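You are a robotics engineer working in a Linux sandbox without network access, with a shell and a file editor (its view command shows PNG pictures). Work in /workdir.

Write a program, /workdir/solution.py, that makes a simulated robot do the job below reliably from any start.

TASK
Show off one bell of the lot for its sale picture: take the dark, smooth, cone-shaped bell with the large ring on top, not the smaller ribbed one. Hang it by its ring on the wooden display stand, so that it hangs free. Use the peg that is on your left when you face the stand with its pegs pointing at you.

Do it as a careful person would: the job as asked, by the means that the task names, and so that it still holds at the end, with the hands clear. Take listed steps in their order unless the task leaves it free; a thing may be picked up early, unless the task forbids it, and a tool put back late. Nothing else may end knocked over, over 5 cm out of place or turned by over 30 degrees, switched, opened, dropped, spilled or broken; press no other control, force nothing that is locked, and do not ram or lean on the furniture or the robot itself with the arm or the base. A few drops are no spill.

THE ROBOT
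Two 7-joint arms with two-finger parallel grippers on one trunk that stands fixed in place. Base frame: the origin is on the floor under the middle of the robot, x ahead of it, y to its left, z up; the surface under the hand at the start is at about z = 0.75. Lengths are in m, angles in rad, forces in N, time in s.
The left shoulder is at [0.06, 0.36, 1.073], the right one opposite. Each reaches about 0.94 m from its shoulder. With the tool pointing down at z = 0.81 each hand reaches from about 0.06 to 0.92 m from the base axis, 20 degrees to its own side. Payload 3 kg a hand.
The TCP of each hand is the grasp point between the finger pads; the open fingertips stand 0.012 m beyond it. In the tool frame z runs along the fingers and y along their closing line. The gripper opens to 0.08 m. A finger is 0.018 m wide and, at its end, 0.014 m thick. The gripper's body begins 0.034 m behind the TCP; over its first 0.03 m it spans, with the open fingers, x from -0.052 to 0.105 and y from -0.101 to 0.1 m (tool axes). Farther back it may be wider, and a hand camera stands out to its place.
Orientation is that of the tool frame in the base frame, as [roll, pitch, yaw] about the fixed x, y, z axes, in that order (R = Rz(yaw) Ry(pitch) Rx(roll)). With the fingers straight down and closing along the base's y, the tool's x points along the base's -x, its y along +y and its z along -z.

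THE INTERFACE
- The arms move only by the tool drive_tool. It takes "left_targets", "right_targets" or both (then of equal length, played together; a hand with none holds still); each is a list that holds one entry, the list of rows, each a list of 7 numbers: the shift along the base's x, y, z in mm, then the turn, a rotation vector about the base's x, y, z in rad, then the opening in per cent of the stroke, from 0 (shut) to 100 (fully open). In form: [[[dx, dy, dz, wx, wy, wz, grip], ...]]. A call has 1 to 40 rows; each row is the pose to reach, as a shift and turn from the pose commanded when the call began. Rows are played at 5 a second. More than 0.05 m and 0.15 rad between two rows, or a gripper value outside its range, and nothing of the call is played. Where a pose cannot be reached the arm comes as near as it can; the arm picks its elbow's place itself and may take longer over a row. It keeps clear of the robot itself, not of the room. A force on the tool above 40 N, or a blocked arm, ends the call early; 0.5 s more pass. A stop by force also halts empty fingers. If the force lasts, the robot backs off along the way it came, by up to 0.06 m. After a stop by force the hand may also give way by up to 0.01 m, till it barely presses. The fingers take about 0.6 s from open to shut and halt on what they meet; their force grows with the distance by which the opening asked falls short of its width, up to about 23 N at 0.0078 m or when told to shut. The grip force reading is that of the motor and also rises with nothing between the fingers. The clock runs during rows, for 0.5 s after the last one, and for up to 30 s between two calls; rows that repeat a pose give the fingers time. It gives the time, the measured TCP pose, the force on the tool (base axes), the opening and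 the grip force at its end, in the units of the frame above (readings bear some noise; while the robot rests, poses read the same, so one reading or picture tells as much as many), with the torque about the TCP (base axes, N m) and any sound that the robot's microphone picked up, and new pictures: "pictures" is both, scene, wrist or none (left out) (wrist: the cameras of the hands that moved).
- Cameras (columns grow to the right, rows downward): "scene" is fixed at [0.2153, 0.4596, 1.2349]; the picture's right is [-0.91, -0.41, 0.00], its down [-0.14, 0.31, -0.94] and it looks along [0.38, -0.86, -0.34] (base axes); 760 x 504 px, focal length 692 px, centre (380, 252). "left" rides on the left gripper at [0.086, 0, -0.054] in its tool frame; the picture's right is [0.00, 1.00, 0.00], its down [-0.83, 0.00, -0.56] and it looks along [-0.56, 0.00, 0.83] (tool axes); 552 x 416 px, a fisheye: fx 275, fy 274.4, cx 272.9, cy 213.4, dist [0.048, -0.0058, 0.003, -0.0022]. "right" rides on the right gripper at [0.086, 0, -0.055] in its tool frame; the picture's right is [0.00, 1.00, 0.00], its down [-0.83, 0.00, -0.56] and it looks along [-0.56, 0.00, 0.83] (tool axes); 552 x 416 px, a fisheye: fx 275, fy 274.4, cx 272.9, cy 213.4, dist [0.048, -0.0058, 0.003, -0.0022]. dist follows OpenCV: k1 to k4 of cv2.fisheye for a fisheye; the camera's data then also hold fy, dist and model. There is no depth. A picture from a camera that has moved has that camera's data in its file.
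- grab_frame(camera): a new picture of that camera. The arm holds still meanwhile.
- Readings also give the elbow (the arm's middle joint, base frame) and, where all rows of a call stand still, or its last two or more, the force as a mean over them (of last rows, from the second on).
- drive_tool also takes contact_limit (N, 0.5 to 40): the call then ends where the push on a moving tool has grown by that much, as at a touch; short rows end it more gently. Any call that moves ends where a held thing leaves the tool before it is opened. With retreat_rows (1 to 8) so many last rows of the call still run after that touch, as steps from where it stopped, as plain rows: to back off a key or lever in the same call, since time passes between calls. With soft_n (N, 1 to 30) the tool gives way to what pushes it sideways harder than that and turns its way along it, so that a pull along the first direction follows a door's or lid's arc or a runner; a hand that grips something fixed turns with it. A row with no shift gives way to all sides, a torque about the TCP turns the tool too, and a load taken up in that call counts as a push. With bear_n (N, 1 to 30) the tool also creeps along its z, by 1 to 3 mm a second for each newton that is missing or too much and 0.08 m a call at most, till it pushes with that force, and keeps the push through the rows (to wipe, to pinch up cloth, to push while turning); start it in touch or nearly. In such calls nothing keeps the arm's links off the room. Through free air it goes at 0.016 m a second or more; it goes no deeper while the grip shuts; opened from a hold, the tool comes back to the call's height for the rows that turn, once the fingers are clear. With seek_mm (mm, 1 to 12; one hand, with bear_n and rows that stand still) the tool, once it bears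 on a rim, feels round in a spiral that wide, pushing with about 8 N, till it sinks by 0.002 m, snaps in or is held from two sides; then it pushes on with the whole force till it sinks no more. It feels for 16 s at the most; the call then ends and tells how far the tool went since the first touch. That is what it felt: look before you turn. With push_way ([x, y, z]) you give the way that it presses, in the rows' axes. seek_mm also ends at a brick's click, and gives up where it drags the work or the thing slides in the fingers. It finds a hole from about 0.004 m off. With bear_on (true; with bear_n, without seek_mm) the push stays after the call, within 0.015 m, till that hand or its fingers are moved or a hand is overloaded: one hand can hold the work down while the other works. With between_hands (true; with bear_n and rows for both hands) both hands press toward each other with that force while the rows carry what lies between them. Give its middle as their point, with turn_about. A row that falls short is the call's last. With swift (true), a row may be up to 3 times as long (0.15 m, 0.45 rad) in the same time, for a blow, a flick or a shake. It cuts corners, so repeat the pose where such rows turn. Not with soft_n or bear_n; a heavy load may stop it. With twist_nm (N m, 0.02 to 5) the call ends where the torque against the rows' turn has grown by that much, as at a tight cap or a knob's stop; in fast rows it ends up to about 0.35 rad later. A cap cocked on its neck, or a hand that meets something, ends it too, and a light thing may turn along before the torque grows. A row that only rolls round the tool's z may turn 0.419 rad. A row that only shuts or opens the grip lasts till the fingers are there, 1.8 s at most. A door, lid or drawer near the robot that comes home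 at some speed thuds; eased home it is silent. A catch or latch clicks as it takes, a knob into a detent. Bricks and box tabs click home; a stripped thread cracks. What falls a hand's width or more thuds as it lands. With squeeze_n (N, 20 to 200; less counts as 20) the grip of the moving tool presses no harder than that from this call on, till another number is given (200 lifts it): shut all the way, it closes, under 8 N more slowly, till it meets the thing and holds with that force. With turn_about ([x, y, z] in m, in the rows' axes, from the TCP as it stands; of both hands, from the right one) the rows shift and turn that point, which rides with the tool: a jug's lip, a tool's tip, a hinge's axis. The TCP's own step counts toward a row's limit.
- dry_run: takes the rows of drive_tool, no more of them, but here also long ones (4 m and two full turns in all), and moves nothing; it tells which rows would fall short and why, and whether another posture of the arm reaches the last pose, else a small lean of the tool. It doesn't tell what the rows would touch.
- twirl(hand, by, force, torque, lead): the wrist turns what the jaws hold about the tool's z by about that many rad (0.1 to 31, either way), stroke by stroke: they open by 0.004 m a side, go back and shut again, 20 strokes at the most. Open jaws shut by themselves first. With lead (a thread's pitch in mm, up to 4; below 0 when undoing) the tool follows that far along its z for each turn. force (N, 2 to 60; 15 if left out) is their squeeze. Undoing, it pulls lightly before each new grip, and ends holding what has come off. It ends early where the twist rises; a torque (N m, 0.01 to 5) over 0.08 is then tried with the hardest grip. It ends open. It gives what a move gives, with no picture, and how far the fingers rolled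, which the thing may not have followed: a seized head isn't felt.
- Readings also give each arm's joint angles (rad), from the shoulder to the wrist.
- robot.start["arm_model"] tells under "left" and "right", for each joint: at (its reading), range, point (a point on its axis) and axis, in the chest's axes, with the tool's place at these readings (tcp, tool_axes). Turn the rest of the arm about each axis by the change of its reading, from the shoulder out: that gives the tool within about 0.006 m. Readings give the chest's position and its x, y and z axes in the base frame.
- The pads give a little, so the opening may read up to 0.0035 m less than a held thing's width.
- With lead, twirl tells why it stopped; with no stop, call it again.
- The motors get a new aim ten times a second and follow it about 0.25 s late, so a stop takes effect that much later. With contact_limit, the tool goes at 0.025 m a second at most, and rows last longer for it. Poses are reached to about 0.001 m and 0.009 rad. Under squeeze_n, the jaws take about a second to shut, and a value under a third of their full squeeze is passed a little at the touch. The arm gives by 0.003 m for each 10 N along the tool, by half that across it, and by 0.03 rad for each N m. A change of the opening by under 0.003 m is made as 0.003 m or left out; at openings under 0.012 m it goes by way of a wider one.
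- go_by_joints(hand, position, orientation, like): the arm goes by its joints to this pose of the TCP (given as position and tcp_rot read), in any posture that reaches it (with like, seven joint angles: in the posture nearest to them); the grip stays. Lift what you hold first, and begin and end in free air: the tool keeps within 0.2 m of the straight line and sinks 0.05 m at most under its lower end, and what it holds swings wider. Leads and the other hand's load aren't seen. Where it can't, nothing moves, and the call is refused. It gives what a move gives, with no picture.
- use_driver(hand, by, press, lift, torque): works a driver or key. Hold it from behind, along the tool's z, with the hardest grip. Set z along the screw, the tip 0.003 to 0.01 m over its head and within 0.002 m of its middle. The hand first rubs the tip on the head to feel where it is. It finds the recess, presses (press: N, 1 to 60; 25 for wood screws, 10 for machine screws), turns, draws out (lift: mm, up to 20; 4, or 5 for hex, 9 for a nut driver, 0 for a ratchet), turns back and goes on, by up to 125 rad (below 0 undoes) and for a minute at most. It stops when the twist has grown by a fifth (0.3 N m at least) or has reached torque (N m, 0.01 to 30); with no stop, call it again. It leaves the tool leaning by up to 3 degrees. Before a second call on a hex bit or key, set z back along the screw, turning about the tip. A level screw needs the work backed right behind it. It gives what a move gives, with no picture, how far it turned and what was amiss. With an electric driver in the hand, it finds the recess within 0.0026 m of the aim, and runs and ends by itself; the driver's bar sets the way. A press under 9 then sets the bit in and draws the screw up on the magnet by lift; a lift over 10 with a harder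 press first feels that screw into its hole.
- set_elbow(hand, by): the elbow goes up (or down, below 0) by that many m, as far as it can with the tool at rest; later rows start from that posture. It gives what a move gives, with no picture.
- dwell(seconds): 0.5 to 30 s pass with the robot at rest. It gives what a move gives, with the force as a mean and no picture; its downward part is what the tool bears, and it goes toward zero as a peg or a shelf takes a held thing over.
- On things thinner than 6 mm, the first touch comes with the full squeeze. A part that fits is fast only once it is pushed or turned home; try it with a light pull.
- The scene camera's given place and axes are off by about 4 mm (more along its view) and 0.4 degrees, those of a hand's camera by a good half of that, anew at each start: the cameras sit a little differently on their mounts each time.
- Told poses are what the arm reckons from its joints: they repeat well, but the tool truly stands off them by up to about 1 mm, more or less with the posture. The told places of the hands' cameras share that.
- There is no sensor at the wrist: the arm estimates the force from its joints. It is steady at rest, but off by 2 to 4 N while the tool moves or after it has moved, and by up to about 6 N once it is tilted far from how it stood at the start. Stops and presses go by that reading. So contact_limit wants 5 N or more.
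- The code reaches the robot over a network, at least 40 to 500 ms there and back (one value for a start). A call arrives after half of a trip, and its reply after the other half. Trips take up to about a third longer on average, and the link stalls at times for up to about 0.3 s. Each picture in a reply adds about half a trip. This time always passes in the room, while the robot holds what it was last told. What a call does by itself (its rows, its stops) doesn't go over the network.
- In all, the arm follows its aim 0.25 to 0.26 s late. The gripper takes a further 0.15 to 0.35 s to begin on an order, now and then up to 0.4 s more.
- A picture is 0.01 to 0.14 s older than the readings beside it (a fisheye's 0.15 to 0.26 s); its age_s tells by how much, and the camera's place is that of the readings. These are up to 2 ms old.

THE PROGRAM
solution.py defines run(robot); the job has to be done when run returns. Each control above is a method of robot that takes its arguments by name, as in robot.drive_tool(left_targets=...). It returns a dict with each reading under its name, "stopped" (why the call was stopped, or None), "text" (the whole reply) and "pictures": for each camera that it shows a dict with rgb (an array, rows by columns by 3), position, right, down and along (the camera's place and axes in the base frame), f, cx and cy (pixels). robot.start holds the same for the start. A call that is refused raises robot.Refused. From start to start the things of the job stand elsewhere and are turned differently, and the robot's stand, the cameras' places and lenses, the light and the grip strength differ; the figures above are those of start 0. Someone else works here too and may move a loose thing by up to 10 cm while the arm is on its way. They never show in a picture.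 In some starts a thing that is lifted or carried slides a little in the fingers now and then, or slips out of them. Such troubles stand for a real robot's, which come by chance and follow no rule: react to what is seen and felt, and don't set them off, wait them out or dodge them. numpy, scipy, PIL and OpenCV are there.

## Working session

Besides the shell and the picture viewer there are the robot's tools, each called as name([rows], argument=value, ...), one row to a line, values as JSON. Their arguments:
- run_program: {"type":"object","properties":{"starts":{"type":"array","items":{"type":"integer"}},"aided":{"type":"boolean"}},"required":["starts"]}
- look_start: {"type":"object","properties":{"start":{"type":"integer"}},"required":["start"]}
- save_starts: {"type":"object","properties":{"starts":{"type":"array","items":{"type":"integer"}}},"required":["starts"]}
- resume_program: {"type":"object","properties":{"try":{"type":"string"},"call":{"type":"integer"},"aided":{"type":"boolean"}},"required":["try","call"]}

Start 0 reads:
time_s: 0.0
left_position: [0.6478, -0.0317, 1.0395]
left_tcp_rot: [3.141, 0.0, 3.142]
left_force: [0.0, 0.0, 0.0]
left_wrist_torque: [0.0, 0.0, 0.0]
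left_grip_width: 0.08
left_grip_force: 0.1
left_joint angles: [0.529, 0.527, 0.077, 1.407, -0.042, 1.21, 0.611]
left_elbow: [0.2551, 0.238, 1.3051]
right_position: [0.4219, -0.4858, 1.0495]
right_tcp_rot: [3.141, 0.002, 3.141]
right_force: [0.0, 0.0, 0.0]
right_wrist_torque: [0.0, 0.0, 0.0]
right_grip_width: 0.08
right_grip_force: 0.1
right_joint angles: [-0.342, -0.483, 0.007, 2.616, 0.003, 1.007, -0.339]
right_elbow: [-0.0089, -0.335, 1.3909]
chest position: [0.0001, 0.0001, 1.073]
chest axes: [[1.0, 0.0, 0.0], [0.0, 1.0, 0.0], [0.0, 0.0, 1.0]]
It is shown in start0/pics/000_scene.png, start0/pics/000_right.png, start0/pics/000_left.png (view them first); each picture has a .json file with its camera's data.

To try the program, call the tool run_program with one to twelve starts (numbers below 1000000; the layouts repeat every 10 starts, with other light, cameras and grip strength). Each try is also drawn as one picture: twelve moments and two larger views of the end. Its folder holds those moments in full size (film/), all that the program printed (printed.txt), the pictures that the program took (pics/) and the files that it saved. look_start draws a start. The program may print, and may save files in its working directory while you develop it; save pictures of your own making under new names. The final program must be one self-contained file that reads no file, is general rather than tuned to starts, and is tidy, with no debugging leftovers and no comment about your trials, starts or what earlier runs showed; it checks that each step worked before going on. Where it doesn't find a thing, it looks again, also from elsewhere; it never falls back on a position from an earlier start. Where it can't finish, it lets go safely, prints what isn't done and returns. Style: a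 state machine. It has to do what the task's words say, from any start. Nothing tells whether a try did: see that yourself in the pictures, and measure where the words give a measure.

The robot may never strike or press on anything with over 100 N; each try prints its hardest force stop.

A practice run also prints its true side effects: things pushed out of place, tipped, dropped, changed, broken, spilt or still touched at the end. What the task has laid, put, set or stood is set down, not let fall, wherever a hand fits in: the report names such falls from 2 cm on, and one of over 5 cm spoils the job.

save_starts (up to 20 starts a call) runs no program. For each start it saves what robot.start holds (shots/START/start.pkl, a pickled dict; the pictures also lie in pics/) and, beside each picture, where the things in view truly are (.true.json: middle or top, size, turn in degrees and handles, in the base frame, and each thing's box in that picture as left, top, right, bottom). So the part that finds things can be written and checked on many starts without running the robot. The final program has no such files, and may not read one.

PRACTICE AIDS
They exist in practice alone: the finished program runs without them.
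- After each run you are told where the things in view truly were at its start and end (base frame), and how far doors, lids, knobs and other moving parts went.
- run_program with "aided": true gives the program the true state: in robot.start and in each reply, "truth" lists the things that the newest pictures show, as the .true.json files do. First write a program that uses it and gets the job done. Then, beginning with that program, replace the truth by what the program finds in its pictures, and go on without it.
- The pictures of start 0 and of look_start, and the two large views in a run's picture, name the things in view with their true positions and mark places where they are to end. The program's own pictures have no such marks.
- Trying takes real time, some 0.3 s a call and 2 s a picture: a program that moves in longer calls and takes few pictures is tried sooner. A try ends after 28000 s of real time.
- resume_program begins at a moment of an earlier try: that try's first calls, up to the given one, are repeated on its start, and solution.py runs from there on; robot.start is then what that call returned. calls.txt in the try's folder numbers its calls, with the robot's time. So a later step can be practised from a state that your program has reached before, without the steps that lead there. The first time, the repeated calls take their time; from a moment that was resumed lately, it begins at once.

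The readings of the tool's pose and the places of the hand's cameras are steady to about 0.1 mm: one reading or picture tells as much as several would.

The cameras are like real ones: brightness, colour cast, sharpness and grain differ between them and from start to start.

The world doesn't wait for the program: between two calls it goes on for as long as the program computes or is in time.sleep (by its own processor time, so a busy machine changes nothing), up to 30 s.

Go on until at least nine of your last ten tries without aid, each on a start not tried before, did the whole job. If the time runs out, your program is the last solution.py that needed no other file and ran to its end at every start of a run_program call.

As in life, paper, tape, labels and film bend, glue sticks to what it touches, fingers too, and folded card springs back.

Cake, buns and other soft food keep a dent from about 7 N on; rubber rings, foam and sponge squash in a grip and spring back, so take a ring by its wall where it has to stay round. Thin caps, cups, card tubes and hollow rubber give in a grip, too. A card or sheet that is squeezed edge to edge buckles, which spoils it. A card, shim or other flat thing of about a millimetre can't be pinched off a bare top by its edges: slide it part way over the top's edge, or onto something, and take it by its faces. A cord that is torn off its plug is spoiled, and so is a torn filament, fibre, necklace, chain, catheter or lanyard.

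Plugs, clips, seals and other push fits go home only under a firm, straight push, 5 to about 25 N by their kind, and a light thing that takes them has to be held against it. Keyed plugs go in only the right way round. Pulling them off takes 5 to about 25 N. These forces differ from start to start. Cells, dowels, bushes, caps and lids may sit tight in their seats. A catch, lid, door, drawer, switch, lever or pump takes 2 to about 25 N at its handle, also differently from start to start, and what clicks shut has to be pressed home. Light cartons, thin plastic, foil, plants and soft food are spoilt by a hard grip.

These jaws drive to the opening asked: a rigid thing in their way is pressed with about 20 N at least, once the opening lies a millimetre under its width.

```bash
cd /workdir; ls -laR . | head -50; for f in start0/pics/*.json; do echo $f; cat $f; echo; done; python3 -c "import cv2, scipy, numpy, sys; print(cv2.__version__, scipy.__version__, numpy.__version__, sys.version)"; nproc; free -g
```

```text
.:
total 16
drwxr-xr-x  4 agent agent 4096 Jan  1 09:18 .
drwxr-xr-x 22 root  root  4096 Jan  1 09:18 ..
drwxr-xr-x  2 agent agent 4096 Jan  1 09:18 pics
drwxr-xr-x  3 agent agent 4096 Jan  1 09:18 start0

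./pics:
total 8
drwxr-xr-x 2 agent agent 4096 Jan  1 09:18 .
drwxr-xr-x 4 agent agent 4096 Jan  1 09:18 ..

./start0:
total 12
drwxr-xr-x 3 agent agent 4096 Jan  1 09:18 .
drwxr-xr-x 4 agent agent 4096 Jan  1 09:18 ..
drwxr-xr-x 2 agent agent 4096 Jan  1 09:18 pics

./start0/pics:
total 1112
drwxr-xr-x 2 agent agent   4096 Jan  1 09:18 .
drwxr-xr-x 3 agent agent   4096 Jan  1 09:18 ..
-rw-r--r-- 1 agent agent    265 Jan  1  1970 000_left.json
-rw-r--r-- 1 agent agent 323417 Jan  1  1970 000_left.png
-rw-r--r-- 1 agent agent    268 Jan  1  1970 000_right.json
-rw-r--r-- 1 agent agent 290475 Jan  1  1970 000_right.png
-rw-r--r-- 1 agent agent    198 Jan  1  1970 000_scene.json
-rw-r--r-- 1 agent agent 501366 Jan  1  1970 000_scene.png
start0/pics/000_left.json
{"position": [0.562, -0.0316, 1.0934], "right": [-0.0001, 1.0, 0.0001], "down": [0.8264, 0.0, 0.563], "along": [0.563, 0.0001, -0.8264], "f": 275.0, "cx": 272.9, "cy": 213.4, "fy": 274.4, "dist": [0.048, -0.0058, 0.003, -0.0022], "model": "fisheye", "age_s": 0.206}
start0/pics/000_right.json
{"position": [0.3365, -0.4859, 1.1033], "right": [-0.0003, 1.0, 0.0003], "down": [0.8259, 0.0, 0.5637], "along": [0.5637, 0.0004, -0.8259], "f": 275.0, "cx": 272.9, "cy": 213.4, "fy": 274.4, "dist": [0.048, -0.0058, 0.003, -0.0022], "model": "fisheye", "age_s": 0.259}
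start0/pics/000_scene.json
{"position": [0.2153, 0.4596, 1.2349], "right": [-0.9132, -0.4074, 0.0], "down": [-0.1388, 0.3112, -0.9402], "along": [0.383, -0.8586, -0.3407], "f": 692.4, "cx": 380.0, "cy": 252.0, "age_s": 0.044}
4.12.0 1.16.1 2.3.5 3.13.15 (main, Aug  5 2026, 12:25:43) [GCC 15.3.0]
2
               total        used        free      shared  buff/cache   available
Mem:               3           0           3           0           0           3
Swap:              0           0           0
```

View /workdir/start0/pics/000_scene.png

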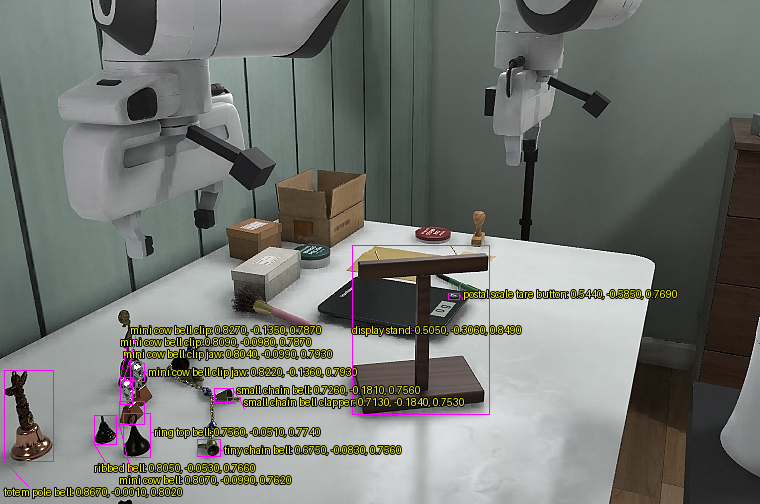

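View /workdir/start0/pics/000_right.png

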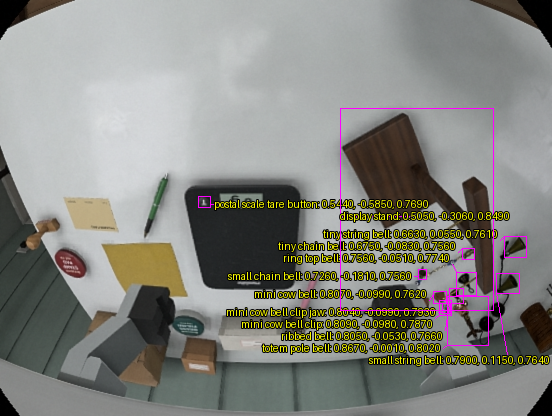

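View /workdir/start0/pics/000_left.png

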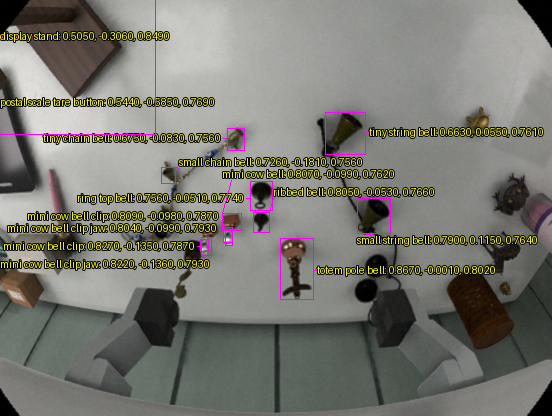

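save_starts(starts=[0,1,2,3,4,5,6,7,8,9,10,11,12,13,14,15,16,17,18,19])

```text
shots/0: start.pkl, pics/000_scene.true.json, pics/000_right.true.json, pics/000_left.true.json
shots/1: start.pkl, pics/000_scene.true.json, pics/000_right.true.json, pics/000_left.true.json
shots/2: start.pkl, pics/000_scene.true.json, pics/000_right.true.json, pics/000_left.true.json
shots/3: start.pkl, pics/000_scene.true.json, pics/000_right.true.json, pics/000_left.true.json
shots/4: start.pkl, pics/000_scene.true.json, pics/000_right.true.json, pics/000_left.true.json
shots/5: start.pkl, pics/000_scene.true.json, pics/000_right.true.json, pics/000_left.true.json
shots/6: start.pkl, pics/000_scene.true.json, pics/000_right.true.json, pics/000_left.true.json
shots/7: start.pkl, pics/000_scene.true.json, pics/000_right.true.json, pics/000_left.true.json
shots/8: start.pkl, pics/000_scene.true.json, pics/000_right.true.json, pics/000_left.true.json
shots/9: start.pkl, pics/000_scene.true.json, pics/000_right.true.json, pics/000_left.true.json
shots/10: start.pkl, pics/000_scene.true.json, pics/000_right.true.json, pics/000_left.true.json
shots/11: start.pkl, pics/000_scene.true.json, pics/000_right.true.json, pics/000_left.true.json
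shots/12: start.pkl, pics/000_scene.true.json, pics/000_right.true.json, pics/000_left.true.json
shots/13: start.pkl, pics/000_scene.true.json, pics/000_right.true.json, pics/000_left.true.json
shots/14: start.pkl, pics/000_scene.true.json, pics/000_right.true.json, pics/000_left.true.json
shots/15: start.pkl, pics/000_scene.true.json, pics/000_right.true.json, pics/000_left.true.json
shots/16: start.pkl, pics/000_scene.true.json, pics/000_right.true.json, pics/000_left.true.json
shots/17: start.pkl, pics/000_scene.true.json, pics/000_right.true.json, pics/000_left.true.json
shots/18: start.pkl, pics/000_scene.true.json, pics/000_right.true.json, pics/000_left.true.json
shots/19: start.pkl, pics/000_scene.true.json, pics/000_right.true.json, pics/000_left.true.json
```

```bash
cd /workdir; ls -R shots/0; cat shots/0/pics/000_left.true.json; echo; cat shots/0/pics/000_scene.true.json | head -100; python3 -c "
import pickle
d=pickle.load(open('shots/0/start.pkl','rb'))
for k,v in d.items():
    if k!='pictures': print(k,':',v)
for k,v in d['pictures'].items(): print(k,{a:(b.shape if a=='rgb' else b) for a,b in v.items()})
"
```

```text
shots/0:
pics
start.pkl

shots/0/pics:
000_left.json
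000_left.png
000_left.true.json
000_right.json
000_right.png
000_right.true.json
000_scene.json
000_scene.png
000_scene.true.json
{"time_s": 0.0, "things": [{"name": "ring top bell", "centre": [0.756, -0.051, 0.774], "size": [0.029, 0.029, 0.047], "yaw": 89.0, "tilt": 0, "foot_top_z": [0.75, 0.797], "box": [250, 181, 272, 210]}, {"name": "left peg of the display stand", "top": [0.464, -0.335, 0.939], "size": [0.008, 0.049], "yaw": 34.0}, {"name": "tiny chain bell", "centre": [0.675, -0.083, 0.756], "moves": "turns", "axis": [0.06, -0.05, 1.0], "pivot": [0.681, -0.093, 0.755], "now": 0.0, "shut_open": [0.0, 360.0], "box": [227, 128, 244, 150]}, {"name": "tiny string bell", "centre": [0.663, 0.055, 0.761], "moves": "turns", "axis": [0.19, -0.09, 0.98], "pivot": [0.691, 0.037, 0.755], "now": 0.1, "shut_open": [0.0, 360.0], "box": [325, 112, 365, 154]}, {"name": "mini cow bell clip jaw", "centre": [0.804, -0.099, 0.793], "moves": "turns", "axis": [0.15, -0.99, 0.0], "pivot": [0.807, -0.099, 0.792], "now": -0.0, "shut_open": [0.0, 32.0], "box": [223, 229, 232, 242]}, {"name": "mini cow bell clip", "centre": [0.809, -0.098, 0.787], "moves": "turns", "axis": [0.15, -0.99, 0.0], "pivot": [0.807, -0.099, 0.773], "now": -0.6, "shut_open": [-55.0, 55.0], "box": [225, 227, 232, 245]}, {"name": "mini cow bell clip jaw", "centre": [0.822, -0.136, 0.793], "moves": "turns", "axis": [0.12, -0.99, 0.0], "pivot": [0.825, -0.135, 0.792], "now": -0.0, "shut_open": [0.0, 32.0], "box": [200, 239, 208, 251]}, {"name": "ribbed bell", "centre": [0.805, -0.053, 0.766], "size": [0.023, 0.023, 0.031], "yaw": -42.0, "tilt": 0, "foot_top_z": [0.75, 0.781], "box": [253, 212, 269, 232]}, {"name": "postal scale tare button", "centre": [0.544, -0.585, 0.769], "handles": [[0.544, -0.585, 0.771]], "moves":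 "slides", "axis": [0.0, 0.0, -1.0], "now": -0.0, "shut_open": [0.0, 0.002], "box": [-44, 93, -36, 107]}, {"name": "mini cow bell clip", "centre": [0.827, -0.135, 0.787], "moves": "turns", "axis": [0.12, -0.99, 0.0], "pivot": [0.825, -0.135, 0.773], "now": -0.6, "shut_open": [-55.0, 55.0], "box": [201, 237, 211, 255]}, {"name": "mini cow bell", "centre": [0.807, -0.099, 0.762], "size": [0.026, 0.019, 0.023], "yaw": -81.0, "tilt": 0, "foot_top_z": [0.75, 0.773], "box": [222, 213, 241, 230]}, {"name": "display stand", "centre": [0.505, -0.306, 0.849], "size": [0.16, 0.1, 0.198], "yaw": 34.0, "tilt": 0, "foot_top_z": [0.75, 0.948], "box": [-49, -67, 155, 134]}, {"name": "small chain bell", "centre": [0.726, -0.181, 0.756], "moves": "turns", "axis": [0.19, 0.02, 0.98], "pivot": [0.739, -0.178, 0.752], "now": -0.2, "shut_open": [0.0, 360.0], "box": [161, 167, 175, 183]}, {"name": "small chain bell clapper", "centre": [0.713, -0.184, 0.753], "moves": "turns", "axis": [-0.03, -0.01, 1.0], "pivot": [0.732, -0.179, 0.754], "now": 0.0, "shut_open": [-26.0, 26.0]}, {"name": "totem pole bell", "centre": [0.867, -0.001, 0.802], "size": [0.044, 0.044, 0.104], "yaw": -69.0, "tilt": 0, "foot_top_z": [0.75, 0.854], "box": [280, 238, 313, 299]}, {"name": "small string bell", "centre": [0.79, 0.115, 0.764], "moves": "turns", "axis": [0.19, -0.04, 0.98], "pivot": [0.822, 0.118, 0.755], "now": -3.0, "shut_open": [0.0, 360.0], "box": [357, 198, 390, 233]}]}
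{"time_s": 0.0, "things": [{"name": "ring top bell", "centre": [0.756, -0.051, 0.774], "size": [0.029, 0.029, 0.047], "yaw": 89.0, "tilt": 0, "foot_top_z": [0.75, 0.797], "box": [123, 413, 150, 457]}, {"name": "left peg of the display stand", "top": [0.464, -0.335, 0.939], "size": [0.008, 0.049], "yaw": 34.0}, {"name": "tiny chain bell", "centre": [0.675, -0.083, 0.756], "moves": "turns", "axis": [0.06, -0.05, 1.0], "pivot": [0.681, -0.093, 0.755], "now": 0.0, "shut_open": [0.0, 360.0], "box": [197, 439, 220, 456]}, {"name": "tiny string bell", "centre": [0.663, 0.055, 0.761], "moves": "turns", "axis": [0.19, -0.09, 0.98], "pivot": [0.691, 0.037, 0.755], "now": 0.1, "shut_open": [0.0, 360.0]}, {"name": "mini cow bell clip jaw", "centre": [0.804, -0.099, 0.793], "moves": "turns", "axis": [0.15, -0.99, 0.0], "pivot": [0.807, -0.099, 0.792], "now": -0.0, "shut_open": [0.0, 32.0], "box": [123, 380, 135, 397]}, {"name": "mini cow bell clip", "centre": [0.809, -0.098, 0.787], "moves": "turns", "axis": [0.15, -0.99, 0.0], "pivot": [0.807, -0.099, 0.773], "now": -0.6, "shut_open": [-55.0, 55.0], "box": [120, 377, 132, 404]}, {"name": "mini cow bell clip jaw", "centre": [0.822, -0.136, 0.793], "moves": "turns", "axis": [0.12, -0.99, 0.0], "pivot": [0.825, -0.135, 0.792], "now": -0.0, "shut_open": [0.0, 32.0], "box": [133, 363, 144, 381]}, {"name": "ribbed bell", "centre": [0.805, -0.053, 0.766], "size": [0.023, 0.023, 0.031], "yaw": -42.0, "tilt": 0, "foot_top_z": [0.75, 0.781], "box": [94, 415, 116, 444]}, {"name": "postal scale tare button", "centre": [0.544, -0.585, 0.769], "handles": [[0.544, -0.585, 0.771]], "moves": "slides", "axis": [0.0, 0.0, -1.0], "now": -0.0, "shut_open": [0.0, 0.002], "box": [448, 293, 459, 299]}, {"name": "mini cow bell clip", "centre": [0.827, -0.135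, 0.787], "moves": "turns", "axis": [0.12, -0.99, 0.0], "pivot": [0.825, -0.135, 0.773], "now": -0.6, "shut_open": [-55.0, 55.0], "box": [130, 361, 141, 387]}, {"name": "mini cow bell", "centre": [0.807, -0.099, 0.762], "size": [0.026, 0.019, 0.023], "yaw": -81.0, "tilt": 0, "foot_top_z": [0.75, 0.773], "box": [119, 401, 144, 424]}, {"name": "display stand", "centre": [0.505, -0.306, 0.849], "size": [0.16, 0.1, 0.198], "yaw": 34.0, "tilt": 0, "foot_top_z": [0.75, 0.948], "box": [352, 245, 489, 414]}, {"name": "small chain bell", "centre": [0.726, -0.181, 0.756], "moves": "turns", "axis": [0.19, 0.02, 0.98], "pivot": [0.739, -0.178, 0.752], "now": -0.2, "shut_open": [0.0, 360.0], "box": [214, 388, 233, 402]}, {"name": "small chain bell clapper", "centre": [0.713, -0.184, 0.753], "moves": "turns", "axis": [-0.03, -0.01, 1.0], "pivot": [0.732, -0.179, 0.754], "now": 0.0, "shut_open": [-26.0, 26.0], "box": [227, 397, 240, 401]}, {"name": "totem pole bell", "centre": [0.867, -0.001, 0.802], "size": [0.044, 0.044, 0.104], "yaw": -69.0, "tilt": 0, "foot_top_z": [0.75, 0.854], "box": [4, 370, 53, 461]}, {"name": "small string bell", "centre": [0.79, 0.115, 0.764], "moves": "turns", "axis": [0.19, -0.04, 0.98], "pivot": [0.822, 0.118, 0.755], "now": -3.0, "shut_open": [0.0, 360.0]}]}stopped : None
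text : time_s: 0.0
left_position: [0.6478, -0.0317, 1.0395]
left_tcp_rot: [3.141, 0.0, 3.142]
left_force: [0.0, 0.0, 0.0]
left_wrist_torque: [0.0, 0.0, 0.0]
left_grip_width: 0.08
left_grip_force: 0.1
left_joint angles: [0.529, 0.527, 0.077, 1.407, -0.042, 1.21, 0.611]
left_elbow: [0.2551, 0.238, 1.3051]
right_position: [0.4219, -0.4858, 1.0495]
right_tcp_rot: [3.141, 0.002, 3.141]
right_force: [0.0, 0.0, 0.0]
right_wrist_torque: [0.0, 0.0, 0.0]
right_grip_width: 0.08
right_grip_force: 0.1
right_joint angles: [-0.342, -0.483, 0.007, 2.616, 0.003, 1.007, -0.339]
right_elbow: [-0.0089, -0.335, 1.3909]
chest position: [0.0001, 0.0001, 1.073]
chest axes: [[1.0, 0.0, 0.0], [0.0, 1.0, 0.0], [0.0, 0.0, 1.0]]
time_s : 0.0
left_position : [0.6478, -0.0317, 1.0395]
left_tcp_rot : [3.141, 0.0, 3.142]
left_force : [0.0, 0.0, 0.0]
left_wrist_torque : [0.0, 0.0, 0.0]
left_grip_width : 0.08
left_grip_force : 0.1
left_joint angles : [0.529, 0.527, 0.077, 1.407, -0.042, 1.21, 0.611]
left_elbow : [0.2551, 0.238, 1.3051]
right_position : [0.4219, -0.4858, 1.0495]
right_tcp_rot : [3.141, 0.002, 3.141]
right_force : [0.0, 0.0, 0.0]
right_wrist_torque : [0.0, 0.0, 0.0]
right_grip_width : 0.08
right_grip_force : 0.1
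right_joint angles : [-0.342, -0.483, 0.007, 2.616, 0.003, 1.007, -0.339]
right_elbow : [-0.0089, -0.335, 1.3909]
chest position : [0.0001, 0.0001, 1.073]
chest axes : [[1.0, 0.0, 0.0], [0.0, 1.0, 0.0], [0.0, 0.0, 1.0]]
arm_model : {'left': {'at': [0.52936, 0.52657, 0.07662, 1.40674, -0.04119, 1.20934, 0.61052], 'range': [[-2.86234, 2.86234], [-1.72788, 1.72788], [-2.86234, 2.86234], [0.10472, 3.03687], [-2.86234, 2.86234], [-0.57596, 3.12414], [-3.64774, 2.07694]], 'point': [[0.06, 0.36, 0.0], [0.06, 0.36, 0.0], [0.1971, 0.2798, 0.2732], [0.2553, 0.2384, 0.2318], [0.5755, 0.0187, 0.1733], [0.5755, 0.0187, 0.1733], [0.6477, -0.0317, 0.0664]], 'axis': [[0.0, 0.0, -1.0], [0.5049, 0.8632, 0.0], [-0.4338, 0.2538, -0.8645], [0.5606, 0.8272, -0.0385], [-0.7668, 0.536, 0.3532], [0.573, 0.8196, 0.0], [-0.0003, 0.0002, 1.0]], 'slides': [False, False, False, False, False, False, False], 'tcp': [0.6477, -0.0318, -0.0336], 'tool_axes': [[-1.0, -0.0004, -0.0003], [-0.0004, 1.0, -0.0002], [0.0003, -0.0002, -1.0]]}, 'right': {'at': [-0.34174, -0.48363, 0.00681, 2.61642, 0.00401, 1.00758, -0.33824], 'range': [[-2.86234, 2.86234], [-1.72788, 1.72788], [-2.86234, 2.86234], [0.10472, 3.03687], [-2.86234, 2.86234], [-0.57596, 3.12414], [-3.64774, 2.07694]], 'point': [[0.06, -0.36, 0.0], [0.06, -0.36, 0.0], [-0.0784, -0.3108, 0.2798], [-0.0094, -0.3347, 0.3181], [0.3387, -0.4566, 0.1833], [0.3387, -0.4566, 0.1833], [0.4219, -0.4858, 0.0764]], 'axis': [[0.0, 0.0, 1.0], [0.3351, 0.9422, 0.0], [-0.4381, 0.1558, 0.8853], [0.3293, 0.9442, -0.0032], [0.7984, -0.2803, -0.533], [0.3313, 0.9435, 0.0002], [0.0011, -0.0002, -1.0]], 'slides': [False, False, False, False, False, False, False], 'tcp': [0.422, -0.4858, -0.0236], 'tool_axes': [[-1.0, -0.0006, -0.0011], [-0.0006, 1.0, -0.0002], [0.0011, -0.0002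, -1.0]]}}
scene {'position': array([0.2153, 0.4596, 1.2349]), 'right': array([-0.9132, -0.4074,  0.    ]), 'down': array([-0.1388,  0.3112, -0.9402]), 'along': array([ 0.383 , -0.8586, -0.3407]), 'f': 692.4, 'cx': 380.0, 'cy': 252.0, 'age_s': 0.044, 'rgb': (504, 760, 3)}
right {'position': array([ 0.3365, -0.4859,  1.1033]), 'right': array([-3.e-04,  1.e+00,  3.e-04]), 'down': array([0.8259, 0.    , 0.5637]), 'along': array([ 5.637e-01,  4.000e-04, -8.259e-01]), 'f': 275.0, 'cx': 272.9, 'cy': 213.4, 'fy': 274.4, 'dist': array([ 0.048 , -0.0058,  0.003 , -0.0022]), 'model': 'fisheye', 'age_s': 0.259, 'rgb': (416, 552, 3)}
left {'position': array([ 0.562 , -0.0316,  1.0934]), 'right': array([-1.e-04,  1.e+00,  1.e-04]), 'down': array([0.8264, 0.    , 0.563 ]), 'along': array([ 5.630e-01,  1.000e-04, -8.264e-01]), 'f': 275.0, 'cx': 272.9, 'cy': 213.4, 'fy': 274.4, 'dist': array([ 0.048 , -0.0058,  0.003 , -0.0022]), 'model': 'fisheye', 'age_s': 0.206, 'rgb': (416, 552, 3)}
```

```bash
cd /workdir; cat > tools_truth.py <<'EOF'
import json,pickle,glob,numpy as np
def truth(s):
    T={}
    for c in ['scene','left','right']:
        for t in json.load(open(f'shots/{s}/pics/000_{c}.true.json'))['things']:
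            T.setdefault(t['name'],t)
    return T
def start(s): return pickle.load(open(f'shots/{s}/start.pkl','rb'))
if __name__=='__main__':
    for s in range(20):
        T=truth(s); d=start(s)
        print(s,'L',d['left_position'],'R',d['right_position'],'chest',d['chest position'])
        for n in ['ring top bell','ribbed bell','display stand','left peg of the display stand','totem pole bell','mini cow bell']:
            if n in T:
                t=T[n]; print('   ',n,t.get('centre',t.get('top')),t['size'],t['yaw'],t.get('foot_top_z'))
        print('    scene',d['pictures']['scene']['position'],d['pictures']['scene']['along'],d['pictures']['scene']['f'])
EOF
python3 tools_truth.py
python3 -c "
import cv2,numpy as np
for c in ['scene','left','right']:
    ims=[cv2.imread(f'shots/{s}/pics/000_{c}.png') for s in range(10)]
    for s,i in enumerate(ims): cv2.putText(i,str(s),(10,30),0,1,(0,0,255),2)
    ims+= [np.zeros_like(ims[0])]*2
    m=np.vstack([np.hstack(ims[i*3:i*3+3]) for i in range(4)])
    cv2.imwrite(f'/tmp/m_{c}.png',m)
"
```

```text
0 L [0.6478, -0.0317, 1.0395] R [0.4219, -0.4858, 1.0495] chest [0.0001, 0.0001, 1.073]
    ring top bell [0.756, -0.051, 0.774] [0.029, 0.029, 0.047] 89.0 [0.75, 0.797]
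    ribbed bell [0.805, -0.053, 0.766] [0.023, 0.023, 0.031] -42.0 [0.75, 0.781]
    display stand [0.505, -0.306, 0.849] [0.16, 0.1, 0.198] 34.0 [0.75, 0.948]
    left peg of the display stand [0.464, -0.335, 0.939] [0.008, 0.049] 34.0 None
    totem pole bell [0.867, -0.001, 0.802] [0.044, 0.044, 0.104] -69.0 [0.75, 0.854]
    mini cow bell [0.807, -0.099, 0.762] [0.026, 0.019, 0.023] -81.0 [0.75, 0.773]
    scene [0.2153 0.4596 1.2349] [ 0.383  -0.8586 -0.3407] 692.4
1 L [0.6357, 0.2441, 1.1105] R [0.563, -0.3283, 1.1134] chest [0.0001, -0.0001, 1.0731]
    ring top bell [0.902, 0.158, 0.774] [0.029, 0.029, 0.047] 83.0 [0.75, 0.797]
    ribbed bell [0.755, 0.047, 0.766] [0.023, 0.023, 0.031] -42.0 [0.75, 0.781]
    display stand [0.556, -0.107, 0.849] [0.16, 0.1, 0.198] 114.0 [0.75, 0.948]
    left peg of the display stand [0.578, -0.152, 0.939] [0.008, 0.049] 114.0 None
    totem pole bell [0.817, 0.099, 0.802] [0.044, 0.044, 0.104] -69.0 [0.75, 0.854]
    scene [0.4365 0.7229 1.1732] [ 0.2885 -0.9161 -0.2783] 692.4
2 L [0.6263, 0.2677, 1.0742] R [0.6325, -0.2545, 1.0783] chest [-0.0001, 0.0002, 1.0731]
    ring top bell [0.743, 0.054, 0.774] [0.029, 0.029, 0.047] 94.0 [0.75, 0.797]
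    left peg of the display stand [0.434, -0.011, 0.939] [0.008, 0.049] 47.0 None
    scene [ 0.4281 -0.7029  1.2561] [ 0.0513  0.9334 -0.3551] 692.4
3 L [0.6271, 0.2698, 1.1219] R [0.6106, -0.267, 1.0562] chest [0.0001, -0.0001, 1.073]
    ring top bell [0.843, 0.142, 0.774] [0.029, 0.029, 0.047] 69.0 [0.75, 0.797]
    left peg of the display stand [0.504, 0.054, 0.939] [0.008, 0.049] -24.0 None
    scene [0.4818 0.816  1.1194] [ 0.0956 -0.9734 -0.2082] 692.4
4 L [0.4957, 0.2934, 1.0868] R [0.6055, -0.2517, 1.0674] chest [0.0001, 0.0, 1.0729]
    ring top bell [0.895, 0.129, 0.774] [0.029, 0.029, 0.047] -90.0 [0.75, 0.797]
    display stand [0.487, 0.068, 0.849] [0.16, 0.1, 0.198] 41.0 [0.75, 0.948]
    left peg of the display stand [0.45, 0.034, 0.939] [0.008, 0.049] 41.0 None
    scene [ 0.1819 -0.704   1.1317] [ 0.3926  0.9051 -0.1631] 692.4
5 L [0.3339, 0.0355, 1.1351] R [0.4351, -0.2902, 1.0973] chest [0.0002, 0.0, 1.0729]
    ring top bell [0.867, -0.264, 0.774] [0.029, 0.029, 0.047] -130.0 [0.75, 0.797]
    display stand [0.511, 0.007, 0.849] [0.16, 0.1, 0.198] -7.0 [0.75, 0.948]
    left peg of the display stand [0.461, 0.012, 0.939] [0.008, 0.049] -7.0 None
    scene [ 0.7022 -0.9185  1.2588] [-0.1288  0.9156 -0.3808] 692.4
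6 L [0.4927, 0.156, 1.103] R [0.4668, -0.2378, 1.0956] chest [0.0, 0.0, 1.0731]
    ring top bell [0.77, 0.202, 0.774] [0.029, 0.029, 0.047] -93.0 [0.75, 0.797]
    display stand [0.467, -0.09, 0.849] [0.16, 0.1, 0.198] -43.0 [0.75, 0.948]
    left peg of the display stand [0.429, -0.057, 0.939] [0.008, 0.049] -43.0 None
    scene [ 0.8424 -0.7102  1.302 ] [-0.4404  0.8155 -0.3754] 692.4
7 L [0.5242, 0.1672, 1.128] R [0.5199, -0.2564, 1.0965] chest [0.0001, 0.0001, 1.0728]
    ring top bell [0.843, 0.061, 0.774] [0.029, 0.029, 0.047] 98.0 [0.75, 0.797]
    display stand [0.609, -0.026, 0.849] [0.16, 0.1, 0.198] 104.0 [0.75, 0.948]
    left peg of the display stand [0.623, -0.074, 0.939] [0.008, 0.049] 104.0 None
    scene [ 1.0228 -0.6636  1.086 ] [-0.5305  0.833  -0.1573] 692.4
8 L [0.59, 0.1796, 1.0507] R [0.511, -0.2024, 1.1294] chest [0.0001, 0.0, 1.073]
    ring top bell [0.701, 0.081, 0.774] [0.029, 0.029, 0.047] -123.0 [0.75, 0.797]
    ribbed bell [0.755, 0.047, 0.766] [0.023, 0.023, 0.031] -42.0 [0.75, 0.781]
    display stand [0.532, -0.117, 0.849] [0.16, 0.1, 0.198] -107.0 [0.75, 0.948]
    left peg of the display stand [0.545, -0.069, 0.939] [0.008, 0.049] -107.0 None
    totem pole bell [0.817, 0.099, 0.802] [0.044, 0.044, 0.104] -69.0 [0.75, 0.854]
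    mini cow bell [0.757, 0.001, 0.762] [0.026, 0.019, 0.023] -81.0 [0.75, 0.773]
    scene [ 0.2748 -0.744   1.0824] [ 0.1916  0.974  -0.1207] 692.4
9 L [0.5898, 0.305, 1.0969] R [0.6485, -0.1949, 1.0829] chest [0.0001, 0.0002, 1.0731]
    ring top bell [0.784, 0.141, 0.774] [0.029, 0.029, 0.047] 107.0 [0.75, 0.797]
    display stand [0.567, -0.001, 0.849] [0.16, 0.1, 0.198] -115.0 [0.75, 0.948]
    left peg of the display stand [0.587, 0.045, 0.939] [0.008, 0.049] -115.0 None
    scene [0.1927 0.7283 1.1629] [ 0.4099 -0.8801 -0.2396] 692.4
10 L [0.4077, -0.0476, 1.0938] R [0.471, -0.44, 1.084] chest [-0.0001, 0.0002, 1.073]
    ring top bell [0.756, -0.051, 0.774] [0.029, 0.029, 0.047] 89.0 [0.75, 0.797]
    display stand [0.505, -0.306, 0.849] [0.16, 0.1, 0.198] 34.0 [0.75, 0.948]
    left peg of the display stand [0.464, -0.335, 0.939] [0.008, 0.049] 34.0 None
    scene [0.7064 0.5179 1.2093] [-0.1855 -0.9139 -0.361 ] 636.6
11 L [0.4897, 0.1573, 1.1134] R [0.4637, -0.2477, 1.1092] chest [0.0001, -0.0001, 1.073]
    ring top bell [0.902, 0.158, 0.774] [0.029, 0.029, 0.047] 83.0 [0.75, 0.797]
    display stand [0.556, -0.107, 0.849] [0.16, 0.1, 0.198] 114.0 [0.75, 0.948]
    left peg of the display stand [0.578, -0.152, 0.939] [0.008, 0.049] 114.0 None
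    scene [ 0.6947 -0.7895  1.2747] [-0.1087  0.9262 -0.3609] 692.4
12 L [0.5403, 0.1538, 1.0846] R [0.4731, -0.2777, 1.0528] chest [-0.0001, -0.0, 1.073]
    ring top bell [0.743, 0.054, 0.774] [0.029, 0.029, 0.047] 94.0 [0.75, 0.797]
    ribbed bell [0.755, -0.003, 0.766] [0.023, 0.023, 0.031] -42.0 [0.75, 0.781]
    display stand [0.467, 0.027, 0.849] [0.16, 0.1, 0.198] 47.0 [0.75, 0.948]
    left peg of the display stand [0.434, -0.011, 0.939] [0.008, 0.049] 47.0 None
    totem pole bell [0.817, 0.049, 0.802] [0.044, 0.044, 0.104] -69.0 [0.75, 0.854]
    scene [ 0.0812 -0.7139  1.1097] [ 0.4416  0.8863 -0.1393] 692.4
13 L [0.4851, 0.2878, 1.116] R [0.6133, -0.2507, 1.1133] chest [-0.0, 0.0, 1.0728]
    ring top bell [0.843, 0.142, 0.774] [0.029, 0.029, 0.047] 69.0 [0.75, 0.797]
    left peg of the display stand [0.504, 0.054, 0.939] [0.008, 0.049] -24.0 None
    scene [ 0.1049 -0.6271  1.2431] [ 0.5103  0.8053 -0.3019] 692.4
14 L [0.5775, 0.2731, 1.1286] R [0.6462, -0.2319, 1.1178] chest [0.0002, 0.0001, 1.073]
    ring top bell [0.895, 0.129, 0.774] [0.029, 0.029, 0.047] -90.0 [0.75, 0.797]
    display stand [0.487, 0.068, 0.849] [0.16, 0.1, 0.198] 41.0 [0.75, 0.948]
    left peg of the display stand [0.45, 0.034, 0.939] [0.008, 0.049] 41.0 None
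    scene [0.2173 0.7408 1.2112] [ 0.4005 -0.874  -0.2751] 692.4
15 L [0.6588, 0.1482, 1.0382] R [0.45, -0.3242, 1.0794] chest [-0.0, 0.0, 1.0731]
    ring top bell [0.867, -0.264, 0.774] [0.029, 0.029, 0.047] -130.0 [0.75, 0.797]
    ribbed bell [0.755, -0.053, 0.766] [0.023, 0.023, 0.031] -42.0 [0.75, 0.781]
    display stand [0.511, 0.007, 0.849] [0.16, 0.1, 0.198] -7.0 [0.75, 0.948]
    left peg of the display stand [0.461, 0.012, 0.939] [0.008, 0.049] -7.0 None
    totem pole bell [0.817, -0.001, 0.802] [0.044, 0.044, 0.104] -69.0 [0.75, 0.854]
    scene [ 0.8643 -1.254   1.1679] [-0.2378  0.9508 -0.1985] 692.4
16 L [0.551, 0.2183, 1.1347] R [0.4889, -0.1909, 1.0656] chest [0.0001, 0.0001, 1.073]
    ring top bell [0.77, 0.202, 0.774] [0.029, 0.029, 0.047] -93.0 [0.75, 0.797]
    display stand [0.467, -0.09, 0.849] [0.16, 0.1, 0.198] -43.0 [0.75, 0.948]
    left peg of the display stand [0.429, -0.057, 0.939] [0.008, 0.049] -43.0 None
    scene [0.2481 0.8118 1.2168] [ 0.2644 -0.9149 -0.305 ] 670.6
17 L [0.5712, 0.2462, 1.1102] R [0.4736, -0.2396, 1.0888] chest [-0.0001, 0.0, 1.0731]
    ring top bell [0.843, 0.061, 0.774] [0.029, 0.029, 0.047] 98.0 [0.75, 0.797]
    display stand [0.609, -0.026, 0.849] [0.16, 0.1, 0.198] 104.0 [0.75, 0.948]
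    left peg of the display stand [0.623, -0.074, 0.939] [0.008, 0.049] 104.0 None
    scene [0.8395 0.7223 1.1349] [-0.2443 -0.9387 -0.2434] 692.4
18 L [0.613, 0.3256, 1.127] R [0.5684, -0.268, 1.1169] chest [-0.0, 0.0001, 1.0731]
    ring top bell [0.701, 0.081, 0.774] [0.029, 0.029, 0.047] -123.0 [0.75, 0.797]
    display stand [0.532, -0.117, 0.849] [0.16, 0.1, 0.198] -107.0 [0.75, 0.948]
    left peg of the display stand [0.545, -0.069, 0.939] [0.008, 0.049] -107.0 None
    scene [0.1639 0.7654 1.1725] [ 0.3977 -0.8871 -0.2342] 692.4
19 L [0.5781, 0.388, 1.1155] R [0.6451, -0.1422, 1.0402] chest [0.0002, 0.0001, 1.0728]
    ring top bell [0.784, 0.141, 0.774] [0.029, 0.029, 0.047] 107.0 [0.75, 0.797]
    display stand [0.567, -0.001, 0.849] [0.16, 0.1, 0.198] -115.0 [0.75, 0.948]
    left peg of the display stand [0.587, 0.045, 0.939] [0.008, 0.049] -115.0 None
    mini cow bell [0.775, -0.085, 0.762] [0.026, 0.019, 0.023] -83.0 [0.75, 0.773]
    scene [ 0.3095 -0.5474  1.2744] [ 0.2619  0.895  -0.361 ] 692.4
```

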